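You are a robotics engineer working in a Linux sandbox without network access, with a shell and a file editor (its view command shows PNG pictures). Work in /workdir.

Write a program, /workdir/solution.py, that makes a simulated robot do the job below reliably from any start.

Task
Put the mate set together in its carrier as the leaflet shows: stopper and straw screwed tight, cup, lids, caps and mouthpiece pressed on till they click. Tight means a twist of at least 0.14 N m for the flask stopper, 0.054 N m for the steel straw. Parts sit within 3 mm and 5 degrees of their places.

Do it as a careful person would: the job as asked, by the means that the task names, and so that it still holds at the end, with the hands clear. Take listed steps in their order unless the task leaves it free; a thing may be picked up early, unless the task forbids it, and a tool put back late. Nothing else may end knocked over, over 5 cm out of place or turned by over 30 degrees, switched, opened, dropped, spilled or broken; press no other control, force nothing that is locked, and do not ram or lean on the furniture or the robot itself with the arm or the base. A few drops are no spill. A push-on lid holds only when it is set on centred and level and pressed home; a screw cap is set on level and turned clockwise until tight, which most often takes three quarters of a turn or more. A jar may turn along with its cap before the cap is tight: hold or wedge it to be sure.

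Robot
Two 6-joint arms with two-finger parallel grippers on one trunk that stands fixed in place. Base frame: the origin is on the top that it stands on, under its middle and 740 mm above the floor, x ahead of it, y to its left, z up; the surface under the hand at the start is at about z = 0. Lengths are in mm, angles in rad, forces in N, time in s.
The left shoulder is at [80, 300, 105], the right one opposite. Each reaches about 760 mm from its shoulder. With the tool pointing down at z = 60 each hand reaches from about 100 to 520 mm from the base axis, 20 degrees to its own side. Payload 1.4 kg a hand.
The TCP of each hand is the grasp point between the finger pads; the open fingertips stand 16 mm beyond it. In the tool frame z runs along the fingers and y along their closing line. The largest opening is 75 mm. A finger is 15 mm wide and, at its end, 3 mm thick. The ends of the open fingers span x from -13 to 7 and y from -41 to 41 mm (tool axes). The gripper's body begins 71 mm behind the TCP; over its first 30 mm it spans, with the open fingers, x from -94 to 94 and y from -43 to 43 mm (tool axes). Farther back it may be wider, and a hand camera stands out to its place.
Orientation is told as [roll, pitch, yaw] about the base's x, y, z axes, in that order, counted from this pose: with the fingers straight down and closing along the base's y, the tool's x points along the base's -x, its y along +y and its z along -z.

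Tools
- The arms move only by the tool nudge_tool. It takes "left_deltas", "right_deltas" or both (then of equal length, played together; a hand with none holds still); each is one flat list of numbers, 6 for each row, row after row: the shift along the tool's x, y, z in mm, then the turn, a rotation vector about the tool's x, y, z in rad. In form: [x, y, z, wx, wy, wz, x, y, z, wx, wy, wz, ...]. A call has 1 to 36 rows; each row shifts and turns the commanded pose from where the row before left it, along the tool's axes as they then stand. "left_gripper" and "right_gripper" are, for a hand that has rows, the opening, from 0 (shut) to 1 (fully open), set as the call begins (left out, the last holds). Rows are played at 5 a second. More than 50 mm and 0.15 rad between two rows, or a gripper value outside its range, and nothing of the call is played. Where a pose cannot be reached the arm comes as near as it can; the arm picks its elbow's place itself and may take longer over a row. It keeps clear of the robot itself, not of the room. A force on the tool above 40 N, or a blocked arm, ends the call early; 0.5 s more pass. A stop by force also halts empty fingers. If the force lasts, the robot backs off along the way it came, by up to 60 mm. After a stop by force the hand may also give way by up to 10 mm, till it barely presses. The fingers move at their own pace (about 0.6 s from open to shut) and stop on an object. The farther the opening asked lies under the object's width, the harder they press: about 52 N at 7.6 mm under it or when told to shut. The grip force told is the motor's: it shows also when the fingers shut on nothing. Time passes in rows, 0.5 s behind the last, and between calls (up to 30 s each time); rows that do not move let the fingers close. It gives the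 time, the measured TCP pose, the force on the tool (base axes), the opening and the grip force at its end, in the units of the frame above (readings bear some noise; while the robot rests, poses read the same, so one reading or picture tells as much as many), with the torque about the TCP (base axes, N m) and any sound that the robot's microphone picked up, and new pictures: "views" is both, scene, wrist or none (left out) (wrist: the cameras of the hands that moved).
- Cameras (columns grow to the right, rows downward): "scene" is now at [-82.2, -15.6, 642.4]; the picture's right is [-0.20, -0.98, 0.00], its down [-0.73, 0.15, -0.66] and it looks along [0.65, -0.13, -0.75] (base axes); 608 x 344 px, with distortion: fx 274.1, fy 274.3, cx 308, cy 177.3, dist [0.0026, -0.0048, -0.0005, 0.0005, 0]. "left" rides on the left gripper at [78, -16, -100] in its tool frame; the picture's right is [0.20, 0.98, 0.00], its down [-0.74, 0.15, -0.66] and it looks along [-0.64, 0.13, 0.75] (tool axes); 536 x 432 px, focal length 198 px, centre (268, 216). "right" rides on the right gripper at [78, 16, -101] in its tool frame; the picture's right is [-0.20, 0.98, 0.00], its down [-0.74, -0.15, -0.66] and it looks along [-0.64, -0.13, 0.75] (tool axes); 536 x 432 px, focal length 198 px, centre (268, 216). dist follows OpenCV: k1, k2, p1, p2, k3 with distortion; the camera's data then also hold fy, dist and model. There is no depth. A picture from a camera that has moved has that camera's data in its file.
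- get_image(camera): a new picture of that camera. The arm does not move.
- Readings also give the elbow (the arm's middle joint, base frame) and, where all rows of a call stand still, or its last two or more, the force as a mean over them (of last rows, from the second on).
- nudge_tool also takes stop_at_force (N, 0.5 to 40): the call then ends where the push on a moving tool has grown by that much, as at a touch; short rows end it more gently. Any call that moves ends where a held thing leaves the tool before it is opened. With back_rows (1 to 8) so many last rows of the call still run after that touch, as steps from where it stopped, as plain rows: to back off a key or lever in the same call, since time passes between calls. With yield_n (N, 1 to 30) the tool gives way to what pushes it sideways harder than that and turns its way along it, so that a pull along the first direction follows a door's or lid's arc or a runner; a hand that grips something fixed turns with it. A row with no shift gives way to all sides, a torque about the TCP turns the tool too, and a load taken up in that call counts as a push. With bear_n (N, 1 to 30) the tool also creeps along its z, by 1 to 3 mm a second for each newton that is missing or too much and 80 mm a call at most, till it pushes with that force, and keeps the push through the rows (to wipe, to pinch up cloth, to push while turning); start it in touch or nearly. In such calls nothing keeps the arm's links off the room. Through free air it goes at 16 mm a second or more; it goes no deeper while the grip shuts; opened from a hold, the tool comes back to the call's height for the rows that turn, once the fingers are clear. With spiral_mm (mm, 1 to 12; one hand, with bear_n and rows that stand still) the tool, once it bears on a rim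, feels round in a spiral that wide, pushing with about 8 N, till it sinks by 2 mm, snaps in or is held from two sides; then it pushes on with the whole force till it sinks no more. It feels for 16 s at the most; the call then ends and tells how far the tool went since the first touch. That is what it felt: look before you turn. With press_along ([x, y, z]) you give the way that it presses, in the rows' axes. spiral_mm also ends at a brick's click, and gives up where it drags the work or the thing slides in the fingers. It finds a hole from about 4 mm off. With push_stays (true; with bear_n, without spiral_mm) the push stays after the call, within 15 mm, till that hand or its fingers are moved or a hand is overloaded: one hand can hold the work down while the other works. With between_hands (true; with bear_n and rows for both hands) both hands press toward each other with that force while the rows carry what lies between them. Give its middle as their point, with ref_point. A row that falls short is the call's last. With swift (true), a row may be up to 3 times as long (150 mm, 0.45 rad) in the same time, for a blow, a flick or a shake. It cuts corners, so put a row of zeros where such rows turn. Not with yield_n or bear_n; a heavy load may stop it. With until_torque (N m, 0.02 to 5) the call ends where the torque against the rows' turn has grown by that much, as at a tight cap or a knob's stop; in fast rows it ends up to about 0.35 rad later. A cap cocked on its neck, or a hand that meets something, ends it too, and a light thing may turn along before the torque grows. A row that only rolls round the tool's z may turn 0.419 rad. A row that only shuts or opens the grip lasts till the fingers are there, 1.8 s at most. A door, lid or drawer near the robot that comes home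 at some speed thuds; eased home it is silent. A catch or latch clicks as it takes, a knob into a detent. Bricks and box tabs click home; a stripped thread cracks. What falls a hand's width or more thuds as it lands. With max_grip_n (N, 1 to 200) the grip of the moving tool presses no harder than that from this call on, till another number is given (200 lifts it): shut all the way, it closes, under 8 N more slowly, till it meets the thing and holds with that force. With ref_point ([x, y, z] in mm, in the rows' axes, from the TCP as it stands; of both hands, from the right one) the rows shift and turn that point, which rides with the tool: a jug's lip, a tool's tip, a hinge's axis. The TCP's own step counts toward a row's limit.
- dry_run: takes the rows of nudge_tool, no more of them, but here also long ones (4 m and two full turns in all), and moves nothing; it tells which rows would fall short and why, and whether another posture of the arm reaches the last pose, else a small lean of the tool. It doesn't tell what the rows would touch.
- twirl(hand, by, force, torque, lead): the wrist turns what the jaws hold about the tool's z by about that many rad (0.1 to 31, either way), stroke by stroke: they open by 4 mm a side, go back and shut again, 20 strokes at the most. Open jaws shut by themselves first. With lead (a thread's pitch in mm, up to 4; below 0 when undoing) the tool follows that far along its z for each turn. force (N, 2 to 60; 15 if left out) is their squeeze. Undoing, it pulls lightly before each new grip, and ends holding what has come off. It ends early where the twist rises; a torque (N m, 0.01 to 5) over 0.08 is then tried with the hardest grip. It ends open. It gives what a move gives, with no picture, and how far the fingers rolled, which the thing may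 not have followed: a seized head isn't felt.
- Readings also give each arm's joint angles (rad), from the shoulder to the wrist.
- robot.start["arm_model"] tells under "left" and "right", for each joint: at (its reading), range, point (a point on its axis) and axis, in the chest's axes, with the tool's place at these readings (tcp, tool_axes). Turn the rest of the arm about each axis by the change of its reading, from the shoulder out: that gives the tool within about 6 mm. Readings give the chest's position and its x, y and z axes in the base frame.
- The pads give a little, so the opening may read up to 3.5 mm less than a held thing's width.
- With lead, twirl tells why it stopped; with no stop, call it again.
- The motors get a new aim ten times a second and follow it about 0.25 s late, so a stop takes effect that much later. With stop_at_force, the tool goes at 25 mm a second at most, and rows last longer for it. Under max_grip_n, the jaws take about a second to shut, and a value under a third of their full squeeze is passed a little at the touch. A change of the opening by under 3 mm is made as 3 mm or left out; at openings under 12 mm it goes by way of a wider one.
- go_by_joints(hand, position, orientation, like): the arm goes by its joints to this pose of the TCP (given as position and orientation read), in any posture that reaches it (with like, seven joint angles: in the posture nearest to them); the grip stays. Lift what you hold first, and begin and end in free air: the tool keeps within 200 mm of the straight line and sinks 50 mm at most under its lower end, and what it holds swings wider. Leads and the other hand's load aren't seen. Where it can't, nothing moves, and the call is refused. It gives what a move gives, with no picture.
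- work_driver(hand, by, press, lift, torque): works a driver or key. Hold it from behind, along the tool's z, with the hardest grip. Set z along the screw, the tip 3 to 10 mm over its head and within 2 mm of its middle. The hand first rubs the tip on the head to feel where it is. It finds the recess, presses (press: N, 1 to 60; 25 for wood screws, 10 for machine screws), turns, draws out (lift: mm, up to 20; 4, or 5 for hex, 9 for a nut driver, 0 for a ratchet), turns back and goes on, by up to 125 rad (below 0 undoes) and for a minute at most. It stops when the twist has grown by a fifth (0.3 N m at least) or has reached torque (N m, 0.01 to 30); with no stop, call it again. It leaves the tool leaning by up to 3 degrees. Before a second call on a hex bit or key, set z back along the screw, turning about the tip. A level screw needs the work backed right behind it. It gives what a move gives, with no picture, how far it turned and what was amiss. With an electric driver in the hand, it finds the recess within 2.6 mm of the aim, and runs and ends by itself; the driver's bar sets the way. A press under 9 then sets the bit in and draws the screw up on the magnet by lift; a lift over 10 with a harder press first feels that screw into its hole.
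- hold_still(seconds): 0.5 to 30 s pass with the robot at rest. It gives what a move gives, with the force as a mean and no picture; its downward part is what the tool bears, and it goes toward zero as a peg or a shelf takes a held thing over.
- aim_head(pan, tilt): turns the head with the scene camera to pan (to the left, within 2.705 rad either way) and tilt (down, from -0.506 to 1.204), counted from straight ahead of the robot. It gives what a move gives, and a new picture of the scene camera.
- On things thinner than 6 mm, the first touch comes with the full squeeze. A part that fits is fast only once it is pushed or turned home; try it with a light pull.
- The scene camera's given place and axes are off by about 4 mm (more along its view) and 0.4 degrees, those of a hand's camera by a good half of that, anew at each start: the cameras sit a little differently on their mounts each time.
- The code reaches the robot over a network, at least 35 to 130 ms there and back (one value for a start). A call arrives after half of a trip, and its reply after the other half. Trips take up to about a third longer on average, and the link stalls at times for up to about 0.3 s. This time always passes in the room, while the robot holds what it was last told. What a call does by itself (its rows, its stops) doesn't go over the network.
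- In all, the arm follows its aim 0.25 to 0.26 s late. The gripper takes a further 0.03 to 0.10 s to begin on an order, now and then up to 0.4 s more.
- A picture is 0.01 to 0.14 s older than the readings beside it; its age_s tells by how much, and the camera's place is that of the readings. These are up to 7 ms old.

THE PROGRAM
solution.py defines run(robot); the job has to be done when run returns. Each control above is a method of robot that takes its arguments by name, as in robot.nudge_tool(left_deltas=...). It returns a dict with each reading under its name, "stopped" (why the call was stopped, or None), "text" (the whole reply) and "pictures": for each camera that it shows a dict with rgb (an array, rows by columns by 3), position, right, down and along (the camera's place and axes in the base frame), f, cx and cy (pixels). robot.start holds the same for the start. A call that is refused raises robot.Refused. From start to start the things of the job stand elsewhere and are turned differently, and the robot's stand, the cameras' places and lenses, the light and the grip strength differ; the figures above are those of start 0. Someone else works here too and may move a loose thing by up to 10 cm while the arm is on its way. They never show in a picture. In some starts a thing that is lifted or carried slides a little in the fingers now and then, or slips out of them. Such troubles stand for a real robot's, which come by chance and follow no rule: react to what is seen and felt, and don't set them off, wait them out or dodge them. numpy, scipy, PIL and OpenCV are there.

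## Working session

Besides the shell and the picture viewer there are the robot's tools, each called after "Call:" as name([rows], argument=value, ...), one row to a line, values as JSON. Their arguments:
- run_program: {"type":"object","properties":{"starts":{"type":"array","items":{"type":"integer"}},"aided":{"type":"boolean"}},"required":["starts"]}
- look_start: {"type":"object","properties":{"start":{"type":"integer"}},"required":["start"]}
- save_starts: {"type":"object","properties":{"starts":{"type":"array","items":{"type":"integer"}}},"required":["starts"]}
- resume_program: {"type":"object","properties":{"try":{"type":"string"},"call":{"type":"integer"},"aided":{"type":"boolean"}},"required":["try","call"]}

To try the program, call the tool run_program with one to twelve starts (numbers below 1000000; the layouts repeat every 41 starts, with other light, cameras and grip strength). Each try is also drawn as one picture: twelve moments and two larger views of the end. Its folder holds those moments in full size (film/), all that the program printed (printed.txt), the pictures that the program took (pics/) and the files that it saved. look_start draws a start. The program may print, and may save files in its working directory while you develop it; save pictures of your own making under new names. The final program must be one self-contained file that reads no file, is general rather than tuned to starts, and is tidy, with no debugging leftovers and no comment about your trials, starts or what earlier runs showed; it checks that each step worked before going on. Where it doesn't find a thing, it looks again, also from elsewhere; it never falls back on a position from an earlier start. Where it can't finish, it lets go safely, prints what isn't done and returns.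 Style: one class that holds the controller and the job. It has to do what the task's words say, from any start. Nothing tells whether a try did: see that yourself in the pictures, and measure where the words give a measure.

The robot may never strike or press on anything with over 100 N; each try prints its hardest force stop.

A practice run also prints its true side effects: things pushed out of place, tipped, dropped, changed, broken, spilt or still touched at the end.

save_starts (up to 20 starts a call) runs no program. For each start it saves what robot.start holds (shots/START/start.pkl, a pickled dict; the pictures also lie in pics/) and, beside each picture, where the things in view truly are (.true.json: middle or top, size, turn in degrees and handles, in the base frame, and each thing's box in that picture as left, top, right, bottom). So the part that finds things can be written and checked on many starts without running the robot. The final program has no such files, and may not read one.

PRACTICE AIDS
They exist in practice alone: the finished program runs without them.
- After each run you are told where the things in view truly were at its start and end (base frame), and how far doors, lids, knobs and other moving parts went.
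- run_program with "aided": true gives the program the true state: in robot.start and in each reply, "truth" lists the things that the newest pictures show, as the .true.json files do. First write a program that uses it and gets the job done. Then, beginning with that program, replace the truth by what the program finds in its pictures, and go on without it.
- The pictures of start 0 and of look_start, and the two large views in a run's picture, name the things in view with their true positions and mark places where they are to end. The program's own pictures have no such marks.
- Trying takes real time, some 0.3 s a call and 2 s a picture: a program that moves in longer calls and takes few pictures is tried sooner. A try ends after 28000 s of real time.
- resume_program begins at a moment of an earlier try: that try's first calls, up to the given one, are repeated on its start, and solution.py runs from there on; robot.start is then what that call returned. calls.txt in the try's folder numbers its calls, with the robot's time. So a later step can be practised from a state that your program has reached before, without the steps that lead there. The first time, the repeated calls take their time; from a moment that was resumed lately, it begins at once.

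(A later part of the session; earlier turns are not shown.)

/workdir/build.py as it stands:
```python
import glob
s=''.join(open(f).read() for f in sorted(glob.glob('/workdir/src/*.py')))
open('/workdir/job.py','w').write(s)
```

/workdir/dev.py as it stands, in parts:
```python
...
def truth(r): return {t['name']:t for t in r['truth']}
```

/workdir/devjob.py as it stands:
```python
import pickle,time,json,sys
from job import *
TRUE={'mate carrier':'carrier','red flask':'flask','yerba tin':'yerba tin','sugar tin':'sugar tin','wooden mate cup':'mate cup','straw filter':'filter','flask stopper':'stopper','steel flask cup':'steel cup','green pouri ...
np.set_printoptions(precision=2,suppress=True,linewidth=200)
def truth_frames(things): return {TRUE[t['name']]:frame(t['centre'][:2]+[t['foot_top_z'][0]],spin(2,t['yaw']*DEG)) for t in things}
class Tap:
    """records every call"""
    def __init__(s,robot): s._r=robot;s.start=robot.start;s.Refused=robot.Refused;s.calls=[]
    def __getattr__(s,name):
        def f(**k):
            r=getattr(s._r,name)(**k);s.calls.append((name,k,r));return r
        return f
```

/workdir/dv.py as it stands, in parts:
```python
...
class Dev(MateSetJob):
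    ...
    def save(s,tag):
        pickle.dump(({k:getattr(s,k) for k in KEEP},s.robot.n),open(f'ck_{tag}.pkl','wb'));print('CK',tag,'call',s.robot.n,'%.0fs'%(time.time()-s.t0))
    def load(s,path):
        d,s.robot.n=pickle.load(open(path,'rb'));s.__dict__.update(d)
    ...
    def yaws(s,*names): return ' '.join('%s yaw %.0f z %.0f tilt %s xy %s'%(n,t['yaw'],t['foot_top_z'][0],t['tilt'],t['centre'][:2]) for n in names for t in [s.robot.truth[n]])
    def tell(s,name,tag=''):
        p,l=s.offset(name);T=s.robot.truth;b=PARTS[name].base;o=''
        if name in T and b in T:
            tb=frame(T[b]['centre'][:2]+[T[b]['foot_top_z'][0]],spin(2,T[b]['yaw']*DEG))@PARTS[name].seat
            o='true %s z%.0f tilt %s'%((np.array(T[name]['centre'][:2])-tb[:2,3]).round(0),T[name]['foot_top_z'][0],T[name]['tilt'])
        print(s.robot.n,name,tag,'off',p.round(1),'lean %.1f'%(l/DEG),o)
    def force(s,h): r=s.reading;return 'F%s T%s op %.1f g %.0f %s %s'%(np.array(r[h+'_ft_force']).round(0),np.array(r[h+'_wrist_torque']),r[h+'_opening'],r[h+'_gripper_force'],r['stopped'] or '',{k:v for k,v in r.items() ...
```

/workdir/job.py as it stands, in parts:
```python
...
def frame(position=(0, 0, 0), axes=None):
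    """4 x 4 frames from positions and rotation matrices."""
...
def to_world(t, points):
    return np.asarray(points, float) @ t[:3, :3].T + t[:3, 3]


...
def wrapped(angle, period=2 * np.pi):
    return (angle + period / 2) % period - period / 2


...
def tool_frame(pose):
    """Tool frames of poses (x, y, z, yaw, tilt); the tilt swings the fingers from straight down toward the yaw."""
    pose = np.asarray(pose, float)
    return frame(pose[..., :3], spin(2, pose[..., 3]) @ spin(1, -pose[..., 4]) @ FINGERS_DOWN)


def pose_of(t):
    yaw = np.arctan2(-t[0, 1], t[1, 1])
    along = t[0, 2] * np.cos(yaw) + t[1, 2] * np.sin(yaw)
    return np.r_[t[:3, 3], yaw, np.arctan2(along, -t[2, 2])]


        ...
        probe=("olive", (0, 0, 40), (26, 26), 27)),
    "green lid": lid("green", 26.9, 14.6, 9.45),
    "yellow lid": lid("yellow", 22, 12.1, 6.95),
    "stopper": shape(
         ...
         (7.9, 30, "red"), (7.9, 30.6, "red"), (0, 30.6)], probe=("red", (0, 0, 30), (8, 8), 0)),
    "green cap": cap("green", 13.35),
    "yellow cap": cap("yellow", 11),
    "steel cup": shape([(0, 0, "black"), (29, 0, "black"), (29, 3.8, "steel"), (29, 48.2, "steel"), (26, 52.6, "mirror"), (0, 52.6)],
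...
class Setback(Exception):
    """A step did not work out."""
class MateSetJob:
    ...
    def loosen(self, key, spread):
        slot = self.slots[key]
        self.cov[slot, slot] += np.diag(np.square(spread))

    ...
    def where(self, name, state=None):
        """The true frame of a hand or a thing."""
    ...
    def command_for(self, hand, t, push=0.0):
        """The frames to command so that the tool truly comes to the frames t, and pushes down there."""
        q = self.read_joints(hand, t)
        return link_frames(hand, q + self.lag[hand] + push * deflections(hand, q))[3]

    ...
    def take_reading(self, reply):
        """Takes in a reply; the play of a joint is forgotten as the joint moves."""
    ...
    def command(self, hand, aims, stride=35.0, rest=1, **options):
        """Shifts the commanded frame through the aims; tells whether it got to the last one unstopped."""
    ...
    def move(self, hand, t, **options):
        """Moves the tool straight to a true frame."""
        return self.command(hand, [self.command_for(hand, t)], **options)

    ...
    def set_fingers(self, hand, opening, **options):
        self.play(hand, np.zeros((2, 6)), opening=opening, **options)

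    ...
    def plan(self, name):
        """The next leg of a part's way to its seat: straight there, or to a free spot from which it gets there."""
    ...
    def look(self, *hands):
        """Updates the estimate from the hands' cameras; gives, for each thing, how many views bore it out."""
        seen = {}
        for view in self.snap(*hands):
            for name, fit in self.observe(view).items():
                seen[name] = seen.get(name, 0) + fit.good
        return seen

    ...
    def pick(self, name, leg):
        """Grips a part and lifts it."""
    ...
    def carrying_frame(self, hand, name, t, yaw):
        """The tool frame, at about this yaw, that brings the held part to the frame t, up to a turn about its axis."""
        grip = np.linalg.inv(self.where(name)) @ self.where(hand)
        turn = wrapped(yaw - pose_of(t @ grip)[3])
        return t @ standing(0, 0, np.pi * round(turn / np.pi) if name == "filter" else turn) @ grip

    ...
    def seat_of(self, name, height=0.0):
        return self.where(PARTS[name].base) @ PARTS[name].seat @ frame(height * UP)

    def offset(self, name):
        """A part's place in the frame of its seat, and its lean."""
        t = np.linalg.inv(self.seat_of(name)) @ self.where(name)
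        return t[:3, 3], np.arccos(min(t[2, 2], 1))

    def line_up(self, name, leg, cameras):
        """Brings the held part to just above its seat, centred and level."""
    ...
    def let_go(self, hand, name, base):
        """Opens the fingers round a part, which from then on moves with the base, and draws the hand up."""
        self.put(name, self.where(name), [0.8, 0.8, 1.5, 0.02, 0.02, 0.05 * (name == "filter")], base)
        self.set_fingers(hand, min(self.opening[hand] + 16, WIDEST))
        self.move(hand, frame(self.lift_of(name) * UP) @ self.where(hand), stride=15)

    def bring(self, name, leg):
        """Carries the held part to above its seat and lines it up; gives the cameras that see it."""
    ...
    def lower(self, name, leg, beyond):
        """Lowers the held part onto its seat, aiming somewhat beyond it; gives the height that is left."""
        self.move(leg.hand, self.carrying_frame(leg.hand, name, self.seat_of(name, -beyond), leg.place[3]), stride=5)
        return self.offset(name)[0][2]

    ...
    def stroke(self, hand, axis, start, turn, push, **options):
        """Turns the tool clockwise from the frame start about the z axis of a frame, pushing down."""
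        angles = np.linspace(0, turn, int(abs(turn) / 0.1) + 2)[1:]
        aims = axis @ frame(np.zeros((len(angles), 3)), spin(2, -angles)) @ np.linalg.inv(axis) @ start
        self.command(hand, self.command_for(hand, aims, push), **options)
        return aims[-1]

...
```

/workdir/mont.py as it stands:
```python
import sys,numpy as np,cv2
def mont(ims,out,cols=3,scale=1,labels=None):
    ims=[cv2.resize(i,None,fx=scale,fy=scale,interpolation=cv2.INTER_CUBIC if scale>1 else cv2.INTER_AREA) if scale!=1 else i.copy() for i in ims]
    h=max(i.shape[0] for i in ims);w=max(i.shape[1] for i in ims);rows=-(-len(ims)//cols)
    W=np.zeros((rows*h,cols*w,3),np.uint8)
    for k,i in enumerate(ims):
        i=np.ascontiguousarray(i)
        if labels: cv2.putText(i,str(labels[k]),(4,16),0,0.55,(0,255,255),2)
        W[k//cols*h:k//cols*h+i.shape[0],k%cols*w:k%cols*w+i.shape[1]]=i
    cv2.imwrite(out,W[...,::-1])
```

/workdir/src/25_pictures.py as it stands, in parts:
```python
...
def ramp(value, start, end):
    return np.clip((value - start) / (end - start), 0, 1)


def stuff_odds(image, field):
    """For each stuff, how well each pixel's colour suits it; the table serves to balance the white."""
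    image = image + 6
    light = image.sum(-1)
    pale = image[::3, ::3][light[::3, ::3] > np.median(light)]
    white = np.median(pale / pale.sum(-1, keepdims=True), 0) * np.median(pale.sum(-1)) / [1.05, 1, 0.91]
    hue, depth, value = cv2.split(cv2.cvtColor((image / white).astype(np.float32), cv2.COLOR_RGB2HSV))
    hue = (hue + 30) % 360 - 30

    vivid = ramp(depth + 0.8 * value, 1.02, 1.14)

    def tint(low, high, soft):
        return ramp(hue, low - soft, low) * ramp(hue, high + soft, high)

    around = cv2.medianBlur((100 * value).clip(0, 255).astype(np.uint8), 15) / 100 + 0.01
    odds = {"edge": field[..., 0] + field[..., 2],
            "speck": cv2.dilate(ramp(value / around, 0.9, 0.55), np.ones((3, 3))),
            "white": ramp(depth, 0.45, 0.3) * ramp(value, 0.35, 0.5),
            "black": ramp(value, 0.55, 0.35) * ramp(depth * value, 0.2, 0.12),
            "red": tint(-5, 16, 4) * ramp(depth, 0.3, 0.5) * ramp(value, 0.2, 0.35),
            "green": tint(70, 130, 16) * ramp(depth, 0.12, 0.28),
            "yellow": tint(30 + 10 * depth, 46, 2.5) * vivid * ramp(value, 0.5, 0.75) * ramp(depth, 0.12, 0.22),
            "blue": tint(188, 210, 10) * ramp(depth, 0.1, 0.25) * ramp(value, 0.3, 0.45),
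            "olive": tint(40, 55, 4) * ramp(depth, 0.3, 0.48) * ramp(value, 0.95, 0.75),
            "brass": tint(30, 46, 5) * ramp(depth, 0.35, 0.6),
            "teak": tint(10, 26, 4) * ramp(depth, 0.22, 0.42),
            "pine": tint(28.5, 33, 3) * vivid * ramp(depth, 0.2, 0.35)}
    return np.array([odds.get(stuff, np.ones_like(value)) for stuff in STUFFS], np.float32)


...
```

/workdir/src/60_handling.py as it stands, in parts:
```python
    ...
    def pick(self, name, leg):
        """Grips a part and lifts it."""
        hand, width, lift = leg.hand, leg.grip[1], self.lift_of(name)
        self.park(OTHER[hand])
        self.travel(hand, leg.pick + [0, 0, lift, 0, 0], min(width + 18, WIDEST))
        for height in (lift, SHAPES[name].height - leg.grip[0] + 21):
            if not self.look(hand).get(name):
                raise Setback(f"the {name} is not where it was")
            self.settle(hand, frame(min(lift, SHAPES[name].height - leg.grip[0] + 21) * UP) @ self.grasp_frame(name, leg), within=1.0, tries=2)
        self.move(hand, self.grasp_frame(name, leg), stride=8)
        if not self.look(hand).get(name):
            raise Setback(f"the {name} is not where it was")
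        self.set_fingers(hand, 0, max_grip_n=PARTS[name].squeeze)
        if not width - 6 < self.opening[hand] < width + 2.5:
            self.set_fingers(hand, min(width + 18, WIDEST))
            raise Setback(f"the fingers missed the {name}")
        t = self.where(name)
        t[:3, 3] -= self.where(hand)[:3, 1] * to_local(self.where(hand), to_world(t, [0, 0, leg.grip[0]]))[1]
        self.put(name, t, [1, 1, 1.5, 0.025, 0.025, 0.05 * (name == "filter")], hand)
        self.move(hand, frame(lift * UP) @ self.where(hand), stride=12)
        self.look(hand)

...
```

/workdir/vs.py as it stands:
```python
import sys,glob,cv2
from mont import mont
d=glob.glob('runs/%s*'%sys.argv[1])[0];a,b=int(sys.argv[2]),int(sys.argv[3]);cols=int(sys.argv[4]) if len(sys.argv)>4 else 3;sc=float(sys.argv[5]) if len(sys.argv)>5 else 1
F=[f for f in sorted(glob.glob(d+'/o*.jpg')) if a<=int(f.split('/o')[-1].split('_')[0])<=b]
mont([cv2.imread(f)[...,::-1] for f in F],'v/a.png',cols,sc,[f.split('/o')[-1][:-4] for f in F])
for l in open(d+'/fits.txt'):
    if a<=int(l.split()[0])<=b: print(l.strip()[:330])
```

Call:
resume_program(try="017_start0", call=270, aided=true)

```text
start 0: the program ran to its end; ended at 600 s after 37 calls; force stops 0; side effects: ms flask is still touched; picture: runs/018_start0/film.png
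truly, at the start (base frame, mm): mate carrier middle [239.0, -145.0, 37.0], turned -82.0 degrees; red flask middle [608.0, 150.0, 93.0], turned -174.0 degrees; yerba tin middle [319.0, 141.0, 50.0], turned -108.0 degrees; sugar tin middle [524.0, -549.0, 39.0], turned 8.0 degrees; wooden mate cup middle [383.0, -258.0, 44.0], turned -99.0 degrees; straw filter middle [364.0, -11.0, 26.0], turned 33.0 degrees; flask stopper middle [505.0, 247.0, 16.0], turned -27.0 degrees; steel flask cup middle [377.0, 55.0, 27.0], turned 104.0 degrees; green pouring lid middle [543.0, 339.0, 21.0], turned -67.0 degrees; green spout cap middle [451.0, 42.0, 9.0], turned -159.0 degrees; yellow pouring lid middle [421.0, -75.0, 21.0], turned 120.0 degrees; yellow spout cap middle [463.0, -324.0, 9.0], turned -69.0 degrees; steel straw middle [353.0, -457.0, 72.0], turned -112.0 degrees; blue mouthpiece middle [334.0, -503.0, 42.0], turned -112.0 degrees; straw holder middle [353.0, -457.0, 20.0], turned -22.0 degrees; leaflet middle [652.0, -155.0, 133.0], turned -92.0 degrees
truly, at the end (base frame, mm): mate carrier middle [240.0, -145.0, 37.0], turned -82.0 degrees; red flask middle [222.0, -25.0, 108.0], turned 21.0 degrees; yerba tin middle [233.0, -98.0, 64.0], turned -143.0 degrees; sugar tin middle [242.0, -169.0, 53.0], turned 72.0 degrees; wooden mate cup middle [383.0, -258.0, 44.0], turned -99.0 degrees; flask stopper middle [222.0, -29.0, 202.0], turned -165.0 degrees; steel flask cup middle [377.0, 55.0, 27.0], turned 104.0 degrees; green pouring lid middle [543.0, 339.0, 21.0], turned -67.0 degrees; green spout cap middle [451.0, 42.0, 9.0], turned -159.0 degrees; yellow spout cap middle [463.0, -324.0, 9.0], turned -69.0 degrees; steel straw middle [353.0, -457.0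, 72.0], turned -112.0 degrees; blue mouthpiece middle [334.0, -503.0, 42.0], turned -112.0 degrees; leaflet middle [652.0, -155.0, 133.0], turned -92.0 degrees
8 g 24   | F[-2.  1. -0.] T[-0.04 -0.03 -0.5 ] op 57.0 g 34   rel 174 flask yaw 98 z 14 tilt 1 xy [224.0, -22.0]
289 -1.56 z 219.0 F[1. 1. 2.] T[-0.16  0.24  0.68] op 37.1 g 27   | F[-1.  0.  0.] T[ 0.   -0.11 -0.59] op 57.0 g 34   rel 174 flask yaw 98 z 14 tilt 1 xy [224.0, -22.0]
290 -1.74 z 218.6 F[0. 0. 1.] T[-0.11  0.08  0.47] op 36.5 g 23   | F[-2.  1.  1.] T[ 0.04 -0.17 -0.39] op 57.0 g 34   rel 174 flask yaw 98 z 14 tilt 1 xy [224.0, -22.0]
292 -1.78 z 218.5 F[ 0. -0.  1.] T[-0.01  0.01  0.04] op 49.3 g 0   | F[-1.  1.  1.] T[ 0.05 -0.04 -0.04] op 57.0 g 34   rel 174 flask yaw 98 z 14 tilt 1 xy [224.0, -22.0]
295 -0.35 z 217.9 F[-0. -3.  7.] T[0.32 0.29 1.02] op 36.8 g 52   | F[-2.  2.  0.] T[-0.13 -0.1  -0.85] op 57.0 g 35   rel 174 flask yaw 96 z 14 tilt 1 xy [225.0, -22.0]
296 -0.49 z 218.1 F[-1. -3.  7.] T[0.27 0.28 1.12] op 36.8 g 52   | F[-2.  2. -0.] T[-0.01 -0.09 -0.92] op 57.6 g 36   rel 174 flask yaw 88 z 14 tilt 1 xy [225.0, -21.0]
297 -0.65 z 218.1 F[-1. -1.  7.] T[0.37 0.16 0.94] op 36.8 g 52   | F[-0.  2.  0.] T[-0.06 -0.07 -0.7 ] op 57.0 g 35   rel 175 flask yaw 78 z 14 tilt 1 xy [225.0, -22.0]
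298 -0.76 z 218.2 F[-1. -2.  7.] T[0.33 0.33 1.29] op 36.8 g 52   | F[-2.  2.  0.] T[-0.05 -0.1  -1.12] op 57.6 g 37   rel 175 flask yaw 72 z 14 tilt 2 xy [226.0, -22.0]
299 -0.95 z 218.1 F[-0. -2.  6.] T[0.15 0.18 0.8 ] op 36.8 g 52   | F[-2.  2. -1.] T[-0.08 -0.06 -0.65] op 57.0 g 34   rel 174 flask yaw 61 z 14 tilt 2 xy [225.0, -22.0]
300 -1.05 z 218.0 F[-3.  3. -1.] T[0.03 0.18 1.4 ] op 36.8 g 52   | F[-3.  1.  0.] T[-0.07  0.11 -1.13] op 57.3 g 36   rel 174 flask yaw 56 z 14 tilt 2 xy [226.0, -22.0]
301 -1.24 z 217.9 F[-0.  0.  3.] T[0.03 0.21 0.82] op 36.8 g 51   | F[-2.  2.  0.] T[-0.1  -0.09 -0.72] op 57.3 g 35   rel 174 flask yaw 45 z 14 tilt 2 xy [225.0, -24.0]
302 -1.36 z 218.1 F[-1.  0.  3.] T[-0.13  0.24  1.14] op 36.8 g 52   | F[-3.  2. -0.] T[-0.01 -0.05 -1.03] op 57.3 g 35   rel 175 flask yaw 38 z 14 tilt 2 xy [225.0, -24.0]
303 -1.54 z 218.3 F[-4. -0.  0.] T[0.26 0.12 0.99] op 36.8 g 52   | F[-1.  6.  0.] T[-0.06 -0.03 -0.84] op 57.0 g 34   rel 174 flask yaw 28 z 14 tilt 2 xy [224.0, -26.0]
304 -1.69 z 218.3 F[-3. -1.  2.] T[0.08 0.22 0.99] op 37.1 g 52   | F[-2.  5. -0.] T[ 0.02 -0.15 -0.92] op 57.0 g 34   rel 174 flask yaw 20 z 14 tilt 3 xy [224.0, -26.0]
306 -1.78 z 218.4 F[-0.  1. -2.] T[-0.01 -0.05  0.08] op 49.0 g 0   | F[ 0.  1. -0.] T[-0.01 -0.04 -0.08] op 57.0 g 33   rel 175 flask yaw 20 z 14 tilt 2 xy [222.0, -25.0]
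```

```bash
cd /workdir; head -16 runs/018_start0/printed.txt | cut -c1-200; python vs.py 018 270 290 3 1 | cut -c1-100
```

```text
namespace(merit=np.float64(2.5499758028298807), hold=array([223.65, -19.41, 148.89,   1.24,   1.5 ]), start=array([223.87, -19.3 , 220.09,  -0.3 ,   0.5 ]), turn=np.float64(1.8))
  settle 2 calls miss 0.70 lag [-13.  -0.   3.  -1. -12.   1.]
279 -0.30 z 218.8 F[-0.  2. -1.] T[-0.04  0.01  0.  ] op 48.6 g 0   | F[-1.  0.  1.] T[-0.01 -0.04  0.  ] op 57.3 g 35   rel -165 flask yaw 101 z 14 tilt 0 xy [223.0, -23.0]
CK held call 279 14s
281 -0.42 z 218.7 F[-0. -1.  6.] T[-0.02  0.05  0.15] op 37.1 g 26   | F[-0. -1.  0.] T[-0.05 -0.04 -0.1 ] op 57.3 g 36   rel -172 flask yaw 101 z 14 tilt 0 xy [223.0, -22.0]
282 -0.56 z 219.0 F[-1.  3.  1.] T[-0.27  0.08  0.31] op 37.1 g 26   | F[-2. -2.  2.] T[-0.14  0.   -0.26] op 57.3 g 36   rel -180 flask yaw 101 z 14 tilt 0 xy [223.0, -22.0]
283 -0.68 z 219.0 F[-1. -4.  7.] T[0.23 0.07 0.62] op 37.1 g 26   | F[-0.  1.  0.] T[ 0.   -0.03 -0.42] op 57.3 g 36   rel 175 flask yaw 100 z 14 tilt 1 xy [224.0, -22.0]
284 -0.83 z 219.0 F[-1.  1.  3.] T[-0.08  0.02  0.55] op 36.8 g 25   | F[-1.  0.  0.] T[ 0.03 -0.05 -0.42] op 57.0 g 34   rel 175 flask yaw 98 z 14 tilt 1 xy [224.0, -22.0]
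285 -0.98 z 219.0 F[-1. -3.  7.] T[0.16 0.   0.62] op 36.5 g 24   | F[-1.  1. -1.] T[-0.01  0.   -0.44] op 57.0 g 35   rel 175 flask yaw 98 z 14 tilt 1 xy [224.0, -22.0]
286 -1.11 z 219.1 F[-1. -3.  8.] T[0.15 0.04 0.87] op 37.1 g 26   | F[-1.  1. -1.] T[-0.08  0.03 -0.61] op 57.0 g 35   rel 174 flask yaw 98 z 14 tilt 1 xy [224.0, -22.0]
287 -1.28 z 218.8 F[-1.  1.  1.] T[-0.23  0.06  0.5 ] op 36.8 g 25   | F[-0.  0. -0.] T[ 0.08 -0.1  -0.35] op 57.0 g 34   rel 174 flask yaw 98 z 14 tilt 1 xy [224.0, -22.0]
288 -1.42 z 218.9 F[-2.  1.  2.] T[-0.07  0.03  0.64] op 36.8 g 24   | F[-2.  1. -0.] T[-0.04 -0.03 -0.5 ] op 57.0 g 34   rel 174 flask yaw 98 z 14 tilt 1 xy [224.0, -22.0]
289 -1.56 z 219.0 F[1. 1. 2.] T[-0.16  0.24  0.68] op 37.1 g 27   | F[-1.  0.  0.] T[ 0.   -0.11 -0.59] op 57.0 g 34   rel 174 flask yaw 98 z 14 tilt 1 xy [224.0, -22.0]
290 -1.74 z 218.6 F[0. 0. 1.] T[-0.11  0.08  0.47] op 36.5 g 23   | F[-2.  1.  1.] T[ 0.04 -0.17 -0.39] op 57.0 g 34   rel 174 flask yaw 98 z 14 tilt 1 xy [224.0, -22.0]
292 -1.78 z 218.5 F[ 0. -0.  1.] T[-0.01  0.01  0.04] op 49.3 g 0   | F[-1.  1.  1.] T[ 0.05 -0.04 -0.04] op 57.0 g 34   rel 174 flask yaw 98 z 14 tilt 1 xy [224.0, -22.0]
295 -0.35 z 217.9 F[-0. -3.  7.] T[0.32 0.29 1.02] op 36.8 g 52   | F[-2.  2.  0.] T[-0.13 -0.1  -0.85] op 57.0 g 35   rel 174 flask yaw 96 z 14 tilt 1 xy [225.0, -22.0]
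274 right leaflet:14/0.80/1.9 flask:75/0.75/2.9 yerba tin:69/0.82/1.7 stopper:16/0.46/0.3!
279 left leaflet:22/0.82/0.8 carrier:57/0.59/0.3 flask:85/0.64/1.0 stopper:63/0.77/1.0 steel cup:112
279 right yerba tin:47/0.89/0.9 flask:73/0.69/0.5 stopper:10/0.34/0.8! steel cup:21/0.54/0.9!
```

View /workdir/v/a.png

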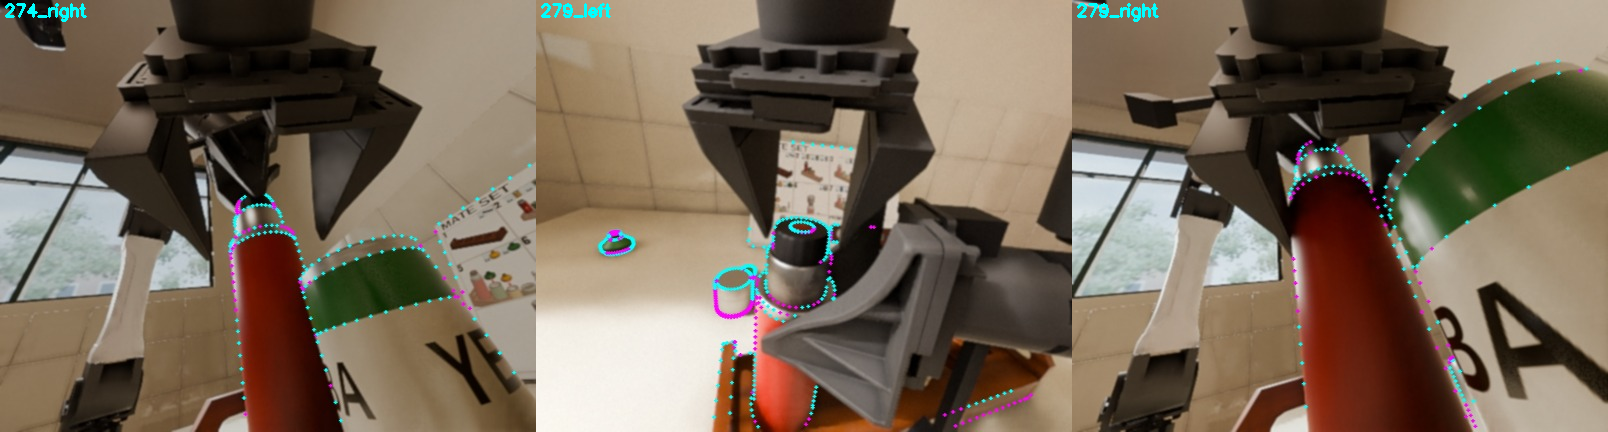

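```bash
cd /workdir
cat > solution.py <<'E'
import sys
sys.path.insert(0,'/workdir')
from dv import *
def run(robot):
    J=Dev(robot);J.load('/workdir/runs/017_start0/ck_down.pkl');J.take_reading(robot.start);J.quiet=True
    J.set_fingers('left',52);J.move('left',frame(35*UP)@J.where('left'))
    for name in ['yellow lid','green lid','steel cup','yellow cap','green cap']:
        leg=J.plan(name);h=leg.hand;J.pick(name,leg)
        print(name,h,leg.pick.round(1),leg.place.round(1),leg.seated,J.force(h))
        cams=J.bring(name,leg);J.tell(name,str(cams));J.save(name.replace(' ','_')+'_up');pickle.dump(leg,open('leg_%s.pkl'%name.replace(' ','_'),'wb'))
        J.lower(name,leg,0);J.tell(name,J.force(h))
        t=J.carrying_frame(h,name,J.seat_of(name),leg.place[3])
        for push in (5,10,15,20,25,30):
            J.command(h,[J.command_for(h,t,push)],stride=6);J.tell('%s'%name,J.force(h))
        J.move(h,t,stride=8);J.let_go(h,name,PARTS[name].base);J.look(*cams);J.tell(name,'end');J.save(name.replace(' ','_'))
E
```

```text
(no output)
```

Call:
resume_program(try="017_start0", call=270, aided=true)

```text
start 0: the program crashed; ended at 574 s after 13 calls; force stops 0; side effects: none; picture: runs/019_start0/film.png
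truly, at the start (base frame, mm): mate carrier middle [239.0, -145.0, 37.0], turned -82.0 degrees; red flask middle [608.0, 150.0, 93.0], turned -174.0 degrees; yerba tin middle [319.0, 141.0, 50.0], turned -108.0 degrees; sugar tin middle [524.0, -549.0, 39.0], turned 8.0 degrees; wooden mate cup middle [383.0, -258.0, 44.0], turned -99.0 degrees; straw filter middle [364.0, -11.0, 26.0], turned 33.0 degrees; flask stopper middle [505.0, 247.0, 16.0], turned -27.0 degrees; steel flask cup middle [377.0, 55.0, 27.0], turned 104.0 degrees; green pouring lid middle [543.0, 339.0, 21.0], turned -67.0 degrees; green spout cap middle [451.0, 42.0, 9.0], turned -159.0 degrees; yellow pouring lid middle [421.0, -75.0, 21.0], turned 120.0 degrees; yellow spout cap middle [463.0, -324.0, 9.0], turned -69.0 degrees; steel straw middle [353.0, -457.0, 72.0], turned -112.0 degrees; blue mouthpiece middle [334.0, -503.0, 42.0], turned -112.0 degrees; straw holder middle [353.0, -457.0, 20.0], turned -22.0 degrees; leaflet middle [652.0, -155.0, 133.0], turned -92.0 degrees
truly, at the end (base frame, mm): mate carrier middle [239.0, -145.0, 37.0], turned -82.0 degrees; red flask middle [223.0, -23.0, 107.0], turned 101.0 degrees; yerba tin middle [233.0, -98.0, 64.0], turned -143.0 degrees; sugar tin middle [242.0, -169.0, 53.0], turned 72.0 degrees; wooden mate cup middle [383.0, -258.0, 44.0], turned -99.0 degrees; straw filter middle [364.0, -11.0, 26.0], turned 33.0 degrees; flask stopper middle [223.0, -23.0, 201.0], turned -64.0 degrees; steel flask cup middle [377.0, 55.0, 27.0], turned 104.0 degrees; green pouring lid middle [543.0, 339.0, 21.0], turned -67.0 degrees; green spout cap middle [451.0, 42.0, 9.0], turned -159.0 degrees; yellow pouring lid middle [421.0, -75.0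, 21.0], turned 120.0 degrees; yellow spout cap middle [463.0, -324.0, 9.0], turned -69.0 degrees; steel straw middle [353.0, -457.0, 72.0], turned -112.0 degrees; blue mouthpiece middle [334.0, -503.0, 42.0], turned -112.0 degrees; leaflet middle [652.0, -155.0, 133.0], turned -92.0 degrees; straw holder middle [353.0, -457.0, 20.0], turned -22.0 degrees
Traceback (most recent call last):
  File "solution.py", line 8, in run
    leg=J.plan(name);h=leg.hand;J.pick(name,leg)
                                ~~~~~~^^^^^^^^^^
  File "/workdir/job.py", line 1333, in pick
    raise Setback(f"the {name} is not where it was")
job.Setback: the yellow lid is not where it was
```

```bash
cd /workdir; head -42 runs/019_start0/printed.txt | cut -c1-200
```

```text
Traceback (most recent call last):
  File "solution.py", line 8, in run
    leg=J.plan(name);h=leg.hand;J.pick(name,leg)
                                ~~~~~~^^^^^^^^^^
  File "/workdir/job.py", line 1333, in pick
    raise Setback(f"the {name} is not where it was")
job.Setback: the yellow lid is not where it was
```

```bash
cd /workdir; python vs.py 019 270 290 3 1
```

```text
276 right leaflet:47/0.80/1.4 steel cup:95/0.80/1.5 yellow lid:89/0.72/1.1 filter:77/0.85/1.0 green lid:87/0.52/0.8! green cap:21/0.97/0.3
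279 right leaflet:47/0.75/1.2 yellow lid:89/0.68/0.6 steel cup:96/0.83/0.5 filter:76/0.87/0.6 green lid:101/0.54/0.7 green cap:25/0.94/0.3
283 right leaflet:42/0.66/1.7 yellow lid:93/0.33/1.1! steel cup:67/0.85/2.2 filter:75/0.82/0.5 green lid:90/0.52/0.3
```

View /workdir/v/a.png

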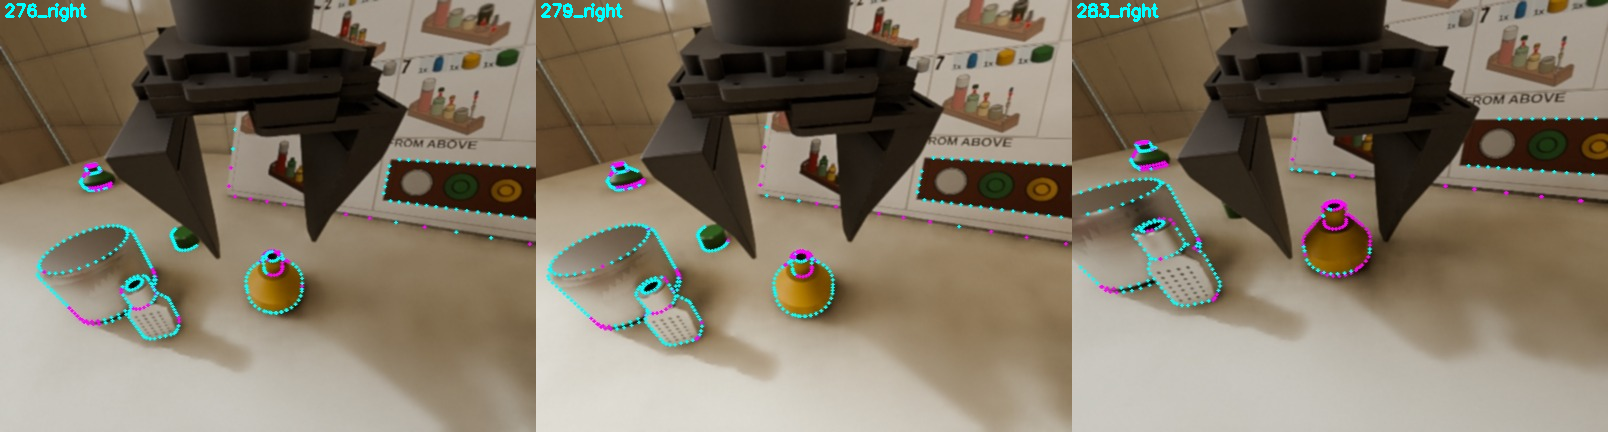

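```bash
cd /workdir; ls runs/019_start0/pics | tail -4; cat hues.py | head -30; cat t5.py; cat r2.sh
```

```text
330_right.json
330_right.png
335_right.json
335_right.png
import pickle,numpy as np,cv2
from mont import mont
def feats(rgb):
    I=cv2.GaussianBlur(rgb.astype(np.float32),(0,0),.7)+6
    l=I.sum(-1);br=I[l>np.median(l)];w=np.median(br/br.sum(-1,keepdims=True),0)*np.median(br.sum(-1))/np.array([1.05,1,.91])
    return cv2.cvtColor((I/w).astype(np.float32),cv2.COLOR_RGB2HSV)
def plot(pics,ch):
    W,N=1400,320;H=np.zeros((N,W));C=np.zeros((N,W,3))
    for rgb in pics:
        F=feats(rgb);h=(F[...,0]+20)%360;h=np.where(h<110,h*9,990+(h-110)*3);g=cv2.morphologyEx(F[...,1],cv2.MORPH_GRADIENT,np.ones((3,3)))<.15
        if ch==2: g&=F[...,1]>.4
        i=np.clip((1-F[g][:,ch]/(1 if ch==1 else 1.5))*N,0,N-1).astype(int)//4*4;j=np.clip(h[g],0,W-1).astype(int)//4*4
        np.add.at(H,(i,j),1);np.add.at(C,(i,j),rgb[g])
    im=(C/np.maximum(H,1)[...,None]);a=np.clip(np.log(H+1)/np.log(100),0,1)[...,None];im=(im*a+255*(1-a))[::4,::4].astype(np.uint8);im=cv2.resize(im,(W,N),interpolation=0)
    for k in list(range(-20,90,10))+list(range(90,230,20)):
        x=(k+20)*9 if k<90 else 990+(k-90)*3;cv2.line(im,(x,0),(x,N),(150,150,150));cv2.putText(im,'%d'%k,(x,12),0,.4,(0,0,0))
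    for k in np.arange(0,1,.2): cv2.line(im,(0,int(N*(1-k))),(W,int(N*(1-k))),(150,150,150));cv2.putText(im,'%.1f'%(k*(1 if ch==1 else 1.5)),(0,int(N*(1-k))),0,.4,(0,0,0))
    return im
A=[pickle.load(open(f'shots/{s}/start.pkl','rb'))['pictures'] for s in range(43)]
Wr=[p[h]['rgb'] for p in A for h in('left','right')]
mont([plot([p['scene']['rgb'] for p in A],1),plot(Wr,1),plot(Wr,2)],'v/a.png',1)
from t2 import *
def put(J,n,t):
    if n=='holder' and abs(wrapped(heading(t)-heading(T[n])))>1.5: t=t@standing(0,0,np.pi)
    J.put(n,t,[5,5,.05,0,0,(.02 if n!='filter' else .5)*(len(SHAPES[n].blocks)>0)])
    if n=='holder':
        J.put('straw',t@frame([0,0,8]),[.5,.5,.5,.04,.04,0],'holder');J.put('mouthpiece',t@frame([0,-50,30]),[.5,.5,.5,.02,.02,0],'holder')
def show(s,n,c,T,tag):
    errs=[(sc,np.linalg.norm(t[:2,3]-T[n][:2,3]),wrapped(heading(t)-heading(T[n]),np.pi if n=='filter' else 2*np.pi)/DEG) for sc,t in c]
    bad=not errs or errs[0][1]>(20 if tag=='A' else 12) or (n=='carrier' and abs(errs[0][2])>20)
    print(s,tag,'%-10s'%n,' '.join('%.2f/%.0f'%e[:2]+('/%.0f'%e[2] if SHAPES[n].blocks else '') for e in errs[:4]),'<<<<'*int(bad))
for s in map(int,sys.argv[1:]):
    D,J,T=load(s);views=[];t0=time.time()
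    for e in D['log'][:6]:
        J.take_reading(e['r'])
        if e['tag']=='start':
            for h in HANDS:
                v=J.view_from(h,e['r']['pictures'][h]);J.absorb(v,h,J.fit(v,h))
        views.append(J.view_from('scene',e['r']['pictures']['scene']))
    for n in ORDER[:10]:
        c=J.candidates(n,views);show(s,n,c,T,'A')
        if c and c[0][0]>.6: put(J,n,c[0][1])
    for v in views[3:]: J.observe(v)
    for v in views: v.lens=J.lens(v)
    for e in D['log'][6:]:
        J.take_reading(e['r']);h=e['cams'][0];v=J.view_from(h,e['r']['pictures'][h]);F=J.observe(v);views.append(v)
        print(s,h,' '.join('%s:%d/%.2f/%.1f'%(n[:8],f.count,f.support,f.surprise)+'!'*int(not f.good) for n,f in F.items()))
    for n in ORDER:
        c=J.candidates(n,views);show(s,n,c,T,'B')
        if c and (n not in J.things or np.linalg.norm((c[0][1]-J.where(n))[:2,3])>12): put(J,n,c[0][1])
    print(s,'err',' '.join('%.1f'%np.linalg.norm((J.where(n)-T[n])[:2,3]) for n in J.things))
    print(time.time()-t0)
export OMP_NUM_THREADS=1
python $1 1 4 7 11 13 > o1.txt 2>&1 & python $1 14 19 22 29 37 > o2.txt 2>&1; wait; grep -h -A0 -E '<<<|Error|line' o1.txt o2.txt; grep -h -v ' ' o1.txt
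```

```bash
cd /workdir; python - <<'E'
import cv2,numpy as np
np.set_printoptions(precision=2,suppress=True)
def feats(rgb):
    I=cv2.GaussianBlur(rgb.astype(np.float32),(0,0),.6)+6
    l=I.sum(-1);br=I[l>np.median(l)];w=np.median(br/br.sum(-1,keepdims=True),0)*np.median(br.sum(-1))/np.array([1.05,1,.91])
    return cv2.cvtColor((I/w).astype(np.float32),cv2.COLOR_RGB2HSV)
im=cv2.imread('runs/019_start0/pics/335_right.png')[...,::-1][::-1,::-1];F=feats(im)
for x,y in [(262,215),(245,240),(262,245),(285,240),(262,265),(230,230),(300,230),(262,285),(330,300),(200,380)]: print(x,y,im[y,x],F[y,x])
E
```

```text
262 215 [123  80   1] [38.83  0.94  0.77]
245 240 [105  67   0] [38.53  0.94  0.67]
262 245 [121  78   0] [38.86  0.95  0.76]
285 240 [78 48  0] [36.64  0.93  0.51]
262 265 [133  88   0] [39.59  0.96  0.84]
230 230 [143 128 104] [37.45  0.27  0.9 ]
300 230 [118 101  76] [36.47  0.34  0.74]
262 285 [141 126 102] [37.32  0.27  0.88]
330 300 [138 120  94] [36.52  0.31  0.86]
200 380 [199 196 188] [49.22  0.06  1.23]
```

```bash
cd /workdir; python - <<'E'
p='src/25_pictures.py';s=open(p).read()
s=s.replace('''"yellow": tint(30 + 10 * depth, 46, 2.5) * vivid * ramp(value, 0.5, 0.75) * ramp(depth, 0.12, 0.22),''','''"yellow": tint(30 + 10 * np.minimum(depth, 0.6), 46, 2.5) * vivid * ramp(depth, 0.12, 0.22)
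            * ramp(value + ramp(depth, 0.7, 0.9) * ramp(hue, 44, 40) / 4, 0.5, 0.75),''')
open(p,'w').write(s)
p='src/60_handling.py';s=open(p).read()
s=s.replace('''        if not self.look(hand).get(name):
            raise Setback(f"the {name} is not where it was")
        self.set_fingers(hand, 0,''','''        self.look(hand)
        self.set_fingers(hand, 0,''')
open(p,'w').write(s)
E
python build.py
```

```text
(no output)
```

Call:
resume_program(try="017_start0", call=270, aided=true)

```text
start 0: the program crashed; ended at 643 s after 44 calls; force stops 0; side effects: none; picture: runs/020_start0/film.png
truly, at the start (base frame, mm): mate carrier middle [239.0, -145.0, 37.0], turned -82.0 degrees; red flask middle [608.0, 150.0, 93.0], turned -174.0 degrees; yerba tin middle [319.0, 141.0, 50.0], turned -108.0 degrees; sugar tin middle [524.0, -549.0, 39.0], turned 8.0 degrees; wooden mate cup middle [383.0, -258.0, 44.0], turned -99.0 degrees; straw filter middle [364.0, -11.0, 26.0], turned 33.0 degrees; flask stopper middle [505.0, 247.0, 16.0], turned -27.0 degrees; steel flask cup middle [377.0, 55.0, 27.0], turned 104.0 degrees; green pouring lid middle [543.0, 339.0, 21.0], turned -67.0 degrees; green spout cap middle [451.0, 42.0, 9.0], turned -159.0 degrees; yellow pouring lid middle [421.0, -75.0, 21.0], turned 120.0 degrees; yellow spout cap middle [463.0, -324.0, 9.0], turned -69.0 degrees; steel straw middle [353.0, -457.0, 72.0], turned -112.0 degrees; blue mouthpiece middle [334.0, -503.0, 42.0], turned -112.0 degrees; straw holder middle [353.0, -457.0, 20.0], turned -22.0 degrees; leaflet middle [652.0, -155.0, 133.0], turned -92.0 degrees
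truly, at the end (base frame, mm): mate carrier middle [239.0, -145.0, 37.0], turned -82.0 degrees; red flask middle [223.0, -23.0, 107.0], turned 101.0 degrees; yerba tin middle [233.0, -98.0, 64.0], turned -143.0 degrees; sugar tin middle [242.0, -169.0, 53.0], turned 72.0 degrees; wooden mate cup middle [383.0, -258.0, 44.0], turned -99.0 degrees; straw filter middle [364.0, -11.0, 26.0], turned 33.0 degrees; flask stopper middle [223.0, -23.0, 201.0], turned -64.0 degrees; steel flask cup middle [377.0, 55.0, 27.0], turned 104.0 degrees; green pouring lid middle [578.0, 288.0, 21.0], turned -62.0 degrees; green spout cap middle [451.0, 42.0, 9.0], turned -159.0 degrees; yellow pouring lid middle [242.0, -169.0, 106.0], turned 158.0 degrees; yellow spout cap middle [463.0, -324.0, 9.0], turned -69.0 degrees; steel straw middle [353.0, -457.0, 72.0], turned -112.0 degrees; straw holder middle [353.0, -457.0, 20.0], turned -22.0 degrees
yellow lid right [421.6 -71.1  23.5   0.6   0.3] [ 242.9 -166.7  108.6    1.2    0.3] True F[-0.  1. -1.] T[ 0.01 -0.02  0.01] op 42.9 g 36  
300 yellow lid ['right', 'left'] off [-0.1 -0.1  9.5] lean 0.1 true [0. 0.] z94 tilt 1
CK yellow_lid_up call 300 60s
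301 yellow lid F[-0. -0.  2.] T[-0.05 -0.04 -0.03] op 42.9 g 36   off [ 0.6 -0.8  1.2] lean 0.4 true [0. 0.] z86 tilt 1
302 yellow lid F[-0.  1.  4.] T[-0.06 -0.01  0.  ] op 42.9 g 36   off [ 0.4 -0.7  0.8] lean 0.7 true [0. 0.] z86 tilt 1
303 yellow lid F[1. 0. 9.] T[ 0.01 -0.03 -0.01] op 42.9 g 36   off [ 0.4 -0.5  0.3] lean 0.6 true [0. 0.] z86 tilt 1
304 yellow lid F[-1.  0. 13.] T[-0.03 -0.17 -0.03] op 42.9 g 36  {'heard': 'snap'} off [-0.3 -0.9 -0.8] lean 0.5 true [0. 0.] z85 tilt 0
305 yellow lid F[-1.  0. 18.] T[ 0.03 -0.18  0.04] op 42.9 g 36   off [-0.2 -0.1 -2. ] lean 0.3 true [0. 0.] z85 tilt 0
306 yellow lid F[ 1.  1. 21.] T[ 0.05 -0.08  0.02] op 42.9 g 35   off [-1.2  0.8 -4. ] lean 0.5 true [0. 0.] z85 tilt 0
307 yellow lid F[ 0. -0. 26.] T[ 0.06 -0.07  0.03] op 42.9 g 35   off [-2.4  1.5 -5. ] lean 0.7 true [0. 0.] z85 tilt 0
311 yellow lid end off [ 0.4 -0.2 -0.3] lean 0.3 true [0. 0.] z85 tilt 0
CK yellow_lid call 311 78s
Traceback (most recent call last):
  File "solution.py", line 8, in run
    leg=J.plan(name);h=leg.hand;J.pick(name,leg)
                                ~~~~~~^^^^^^^^^^
  File "/workdir/job.py", line 1330, in pick
    raise Setback(f"the {name} is not where it was")
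job.Setback: the green lid is not where it was
```

```bash
cd /workdir; head -42 runs/020_start0/printed.txt | cut -c1-200
```

```text
yellow lid right [421.6 -71.1  23.5   0.6   0.3] [ 242.9 -166.7  108.6    1.2    0.3] True F[-0.  1. -1.] T[ 0.01 -0.02  0.01] op 42.9 g 36  
300 yellow lid ['right', 'left'] off [-0.1 -0.1  9.5] lean 0.1 true [0. 0.] z94 tilt 1
CK yellow_lid_up call 300 60s
301 yellow lid F[-0. -0.  2.] T[-0.05 -0.04 -0.03] op 42.9 g 36   off [ 0.6 -0.8  1.2] lean 0.4 true [0. 0.] z86 tilt 1
302 yellow lid F[-0.  1.  4.] T[-0.06 -0.01  0.  ] op 42.9 g 36   off [ 0.4 -0.7  0.8] lean 0.7 true [0. 0.] z86 tilt 1
303 yellow lid F[1. 0. 9.] T[ 0.01 -0.03 -0.01] op 42.9 g 36   off [ 0.4 -0.5  0.3] lean 0.6 true [0. 0.] z86 tilt 1
304 yellow lid F[-1.  0. 13.] T[-0.03 -0.17 -0.03] op 42.9 g 36  {'heard': 'snap'} off [-0.3 -0.9 -0.8] lean 0.5 true [0. 0.] z85 tilt 0
305 yellow lid F[-1.  0. 18.] T[ 0.03 -0.18  0.04] op 42.9 g 36   off [-0.2 -0.1 -2. ] lean 0.3 true [0. 0.] z85 tilt 0
306 yellow lid F[ 1.  1. 21.] T[ 0.05 -0.08  0.02] op 42.9 g 35   off [-1.2  0.8 -4. ] lean 0.5 true [0. 0.] z85 tilt 0
307 yellow lid F[ 0. -0. 26.] T[ 0.06 -0.07  0.03] op 42.9 g 35   off [-2.4  1.5 -5. ] lean 0.7 true [0. 0.] z85 tilt 0
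311 yellow lid end off [ 0.4 -0.2 -0.3] lean 0.3 true [0. 0.] z85 tilt 0
CK yellow_lid call 311 78s
Traceback (most recent call last):
  File "solution.py", line 8, in run
    leg=J.plan(name);h=leg.hand;J.pick(name,leg)
                                ~~~~~~^^^^^^^^^^
  File "/workdir/job.py", line 1330, in pick
    raise Setback(f"the {name} is not where it was")
job.Setback: the green lid is not where it was
```

```bash
cd /workdir
cat > solution.py <<'E'
import sys
sys.path.insert(0,'/workdir')
from dv import *
def run(robot):
    J=Dev(robot);J.load('/workdir/runs/013_start0/ck_strawup.pkl');J.take_reading(robot.start);J.quiet=True
    name='straw';leg=pickle.load(open('/workdir/runs/013_start0/leg.pkl','rb'));h=leg.hand
    J.move(h,frame(8*UP)@J.where(h));leg.place[3]=0.9
    J.move(h,J.carrying_frame(h,name,J.seat_of(name,18),0.9),stride=10)
    J.line_up(name,leg,['right','left']);J.tell(name)
    for z in (10,8,6,3,0):
        J.lower(name,leg,-z);J.tell(name,J.force(h))
    J.look('right','left');J.tell(name);J.save('strawon')
    J.put(name,J.where(name),[.3,.3,1,.01,.01,0],'filter')
    def at(yaw): return tool_frame([*to_world(J.seat_of(name),[0,0,J.offset(name)[0][2]+82]),yaw,leg.place[4]])
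    def rep(): print(J.robot.n,'%.2f z %.1f'%(pose_of(J.where(h))[3],J.where(h)[2,3]),J.force(h),J.yaws('straw','filter').replace('tilt','t'))
    y0=0.9;n=0
    for s in range(16):
        axis=J.seat_of(name);f0=J.robot.truth['straw']['yaw']
        t=J.stroke(h,axis,at(y0),1.6,3);rep()
        J.move(h,at(y0-1.6));J.set_fingers(h,24);J.stroke(h,axis,at(y0-1.6),-1.6,0)
        if s%2==0: J.loosen(name,[0,0,1,0,0,0]);J.loosen('filter',[.3,.3,0,.02,.02,0.02]);J.look('left','right');J.tell(name);print(J.yaws('straw','filter'))
        if abs(wrapped(J.robot.truth['straw']['yaw']-f0,360))<30: n+=1
        if n==1: J.save('down')
        if n==3: break
        J.set_fingers(h,0,max_grip_n=25 if n==0 else 60)
E
```

```text
(no output)
```

Call:
resume_program(try="013_start0", call=307, aided=true)

```text
start 0: the program crashed; ended at 516 s after 0 calls; force stops 0; side effects: ms straw is still touched; picture: runs/021_start0/film.png
truly, at the start (base frame, mm): mate carrier middle [239.0, -145.0, 37.0], turned -82.0 degrees; red flask middle [608.0, 150.0, 93.0], turned -174.0 degrees; yerba tin middle [319.0, 141.0, 50.0], turned -108.0 degrees; sugar tin middle [524.0, -549.0, 39.0], turned 8.0 degrees; wooden mate cup middle [383.0, -258.0, 44.0], turned -99.0 degrees; straw filter middle [364.0, -11.0, 26.0], turned 33.0 degrees; flask stopper middle [505.0, 247.0, 16.0], turned -27.0 degrees; steel flask cup middle [377.0, 55.0, 27.0], turned 104.0 degrees; green pouring lid middle [543.0, 339.0, 21.0], turned -67.0 degrees; green spout cap middle [451.0, 42.0, 9.0], turned -159.0 degrees; yellow pouring lid middle [421.0, -75.0, 21.0], turned 120.0 degrees; yellow spout cap middle [463.0, -324.0, 9.0], turned -69.0 degrees; steel straw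 middle [353.0, -457.0, 72.0], turned -112.0 degrees; blue mouthpiece middle [334.0, -503.0, 42.0], turned -112.0 degrees; straw holder middle [353.0, -457.0, 20.0], turned -22.0 degrees; leaflet middle [652.0, -155.0, 133.0], turned -92.0 degrees
truly, at the end (base frame, mm): mate carrier middle [239.0, -145.0, 37.0], turned -82.0 degrees; red flask middle [231.0, -41.0, 117.0], turned 141.0 degrees; yerba tin middle [233.0, -98.0, 64.0], turned -143.0 degrees; sugar tin middle [242.0, -169.0, 53.0], turned 72.0 degrees; wooden mate cup middle [251.0, -236.0, 58.0], turned -42.0 degrees; straw filter middle [259.0, -289.0, 40.0], turned -82.0 degrees; steel flask cup middle [377.0, 55.0, 27.0], turned 104.0 degrees; green pouring lid middle [543.0, 339.0, 21.0], turned -67.0 degrees; green spout cap middle [451.0, 42.0, 9.0], turned -159.0 degrees; yellow pouring lid middle [421.0, -75.0, 21.0], turned 120.0 degrees; yellow spout cap middle [463.0, -324.0, 9.0], turned -69.0 degrees; steel straw middle [259.0, -288.0, 132.0], turned -81.0 degrees; blue mouthpiece middle [334.0, -503.0, 42.0], turned -112.0 degrees; straw holder middle [352.0, -457.0, 20.0], turned -22.0 degrees; leaflet middle [652.0, -155.0, 133.0], turned -92.0 degrees
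Traceback (most recent call last):
  File "solution.py", line 6, in run
    name='straw';leg=pickle.load(open('/workdir/runs/013_start0/leg.pkl','rb'));h=leg.hand
                                                                                  ^^^^^^^^
AttributeError: 'tuple' object has no attribute 'hand'
```

```bash
cd /workdir; head -22 runs/021_start0/printed.txt | cut -c1-200
```

```text
Traceback (most recent call last):
  File "solution.py", line 6, in run
    name='straw';leg=pickle.load(open('/workdir/runs/013_start0/leg.pkl','rb'));h=leg.hand
                                                                                  ^^^^^^^^
AttributeError: 'tuple' object has no attribute 'hand'
```

```bash
cd /workdir; sed -i "s|leg.pkl','rb'));h=leg.hand|leg.pkl','rb'))[0];h=leg.hand|" solution.py; python -c "
import pickle;print(pickle.load(open('runs/013_start0/leg.pkl','rb')))" | head -3 | cut -c1-200
```

```text
(namespace(merit=np.float64(13.2), hand='right', pick=array([ 3.55374589e+02, -4.54043619e+02,  9.00123930e+01, -4.80242431e-01,
        3.00000000e-01]), place=array([ 2.60008053e+02, -2.85749473e+02,  1.37561070e+02,  6.54066565e-02,
        3.00000000e-01]), end=array([[ 1.10423008e-01,  9.93840516e-01, -9.36951713e-03,
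```

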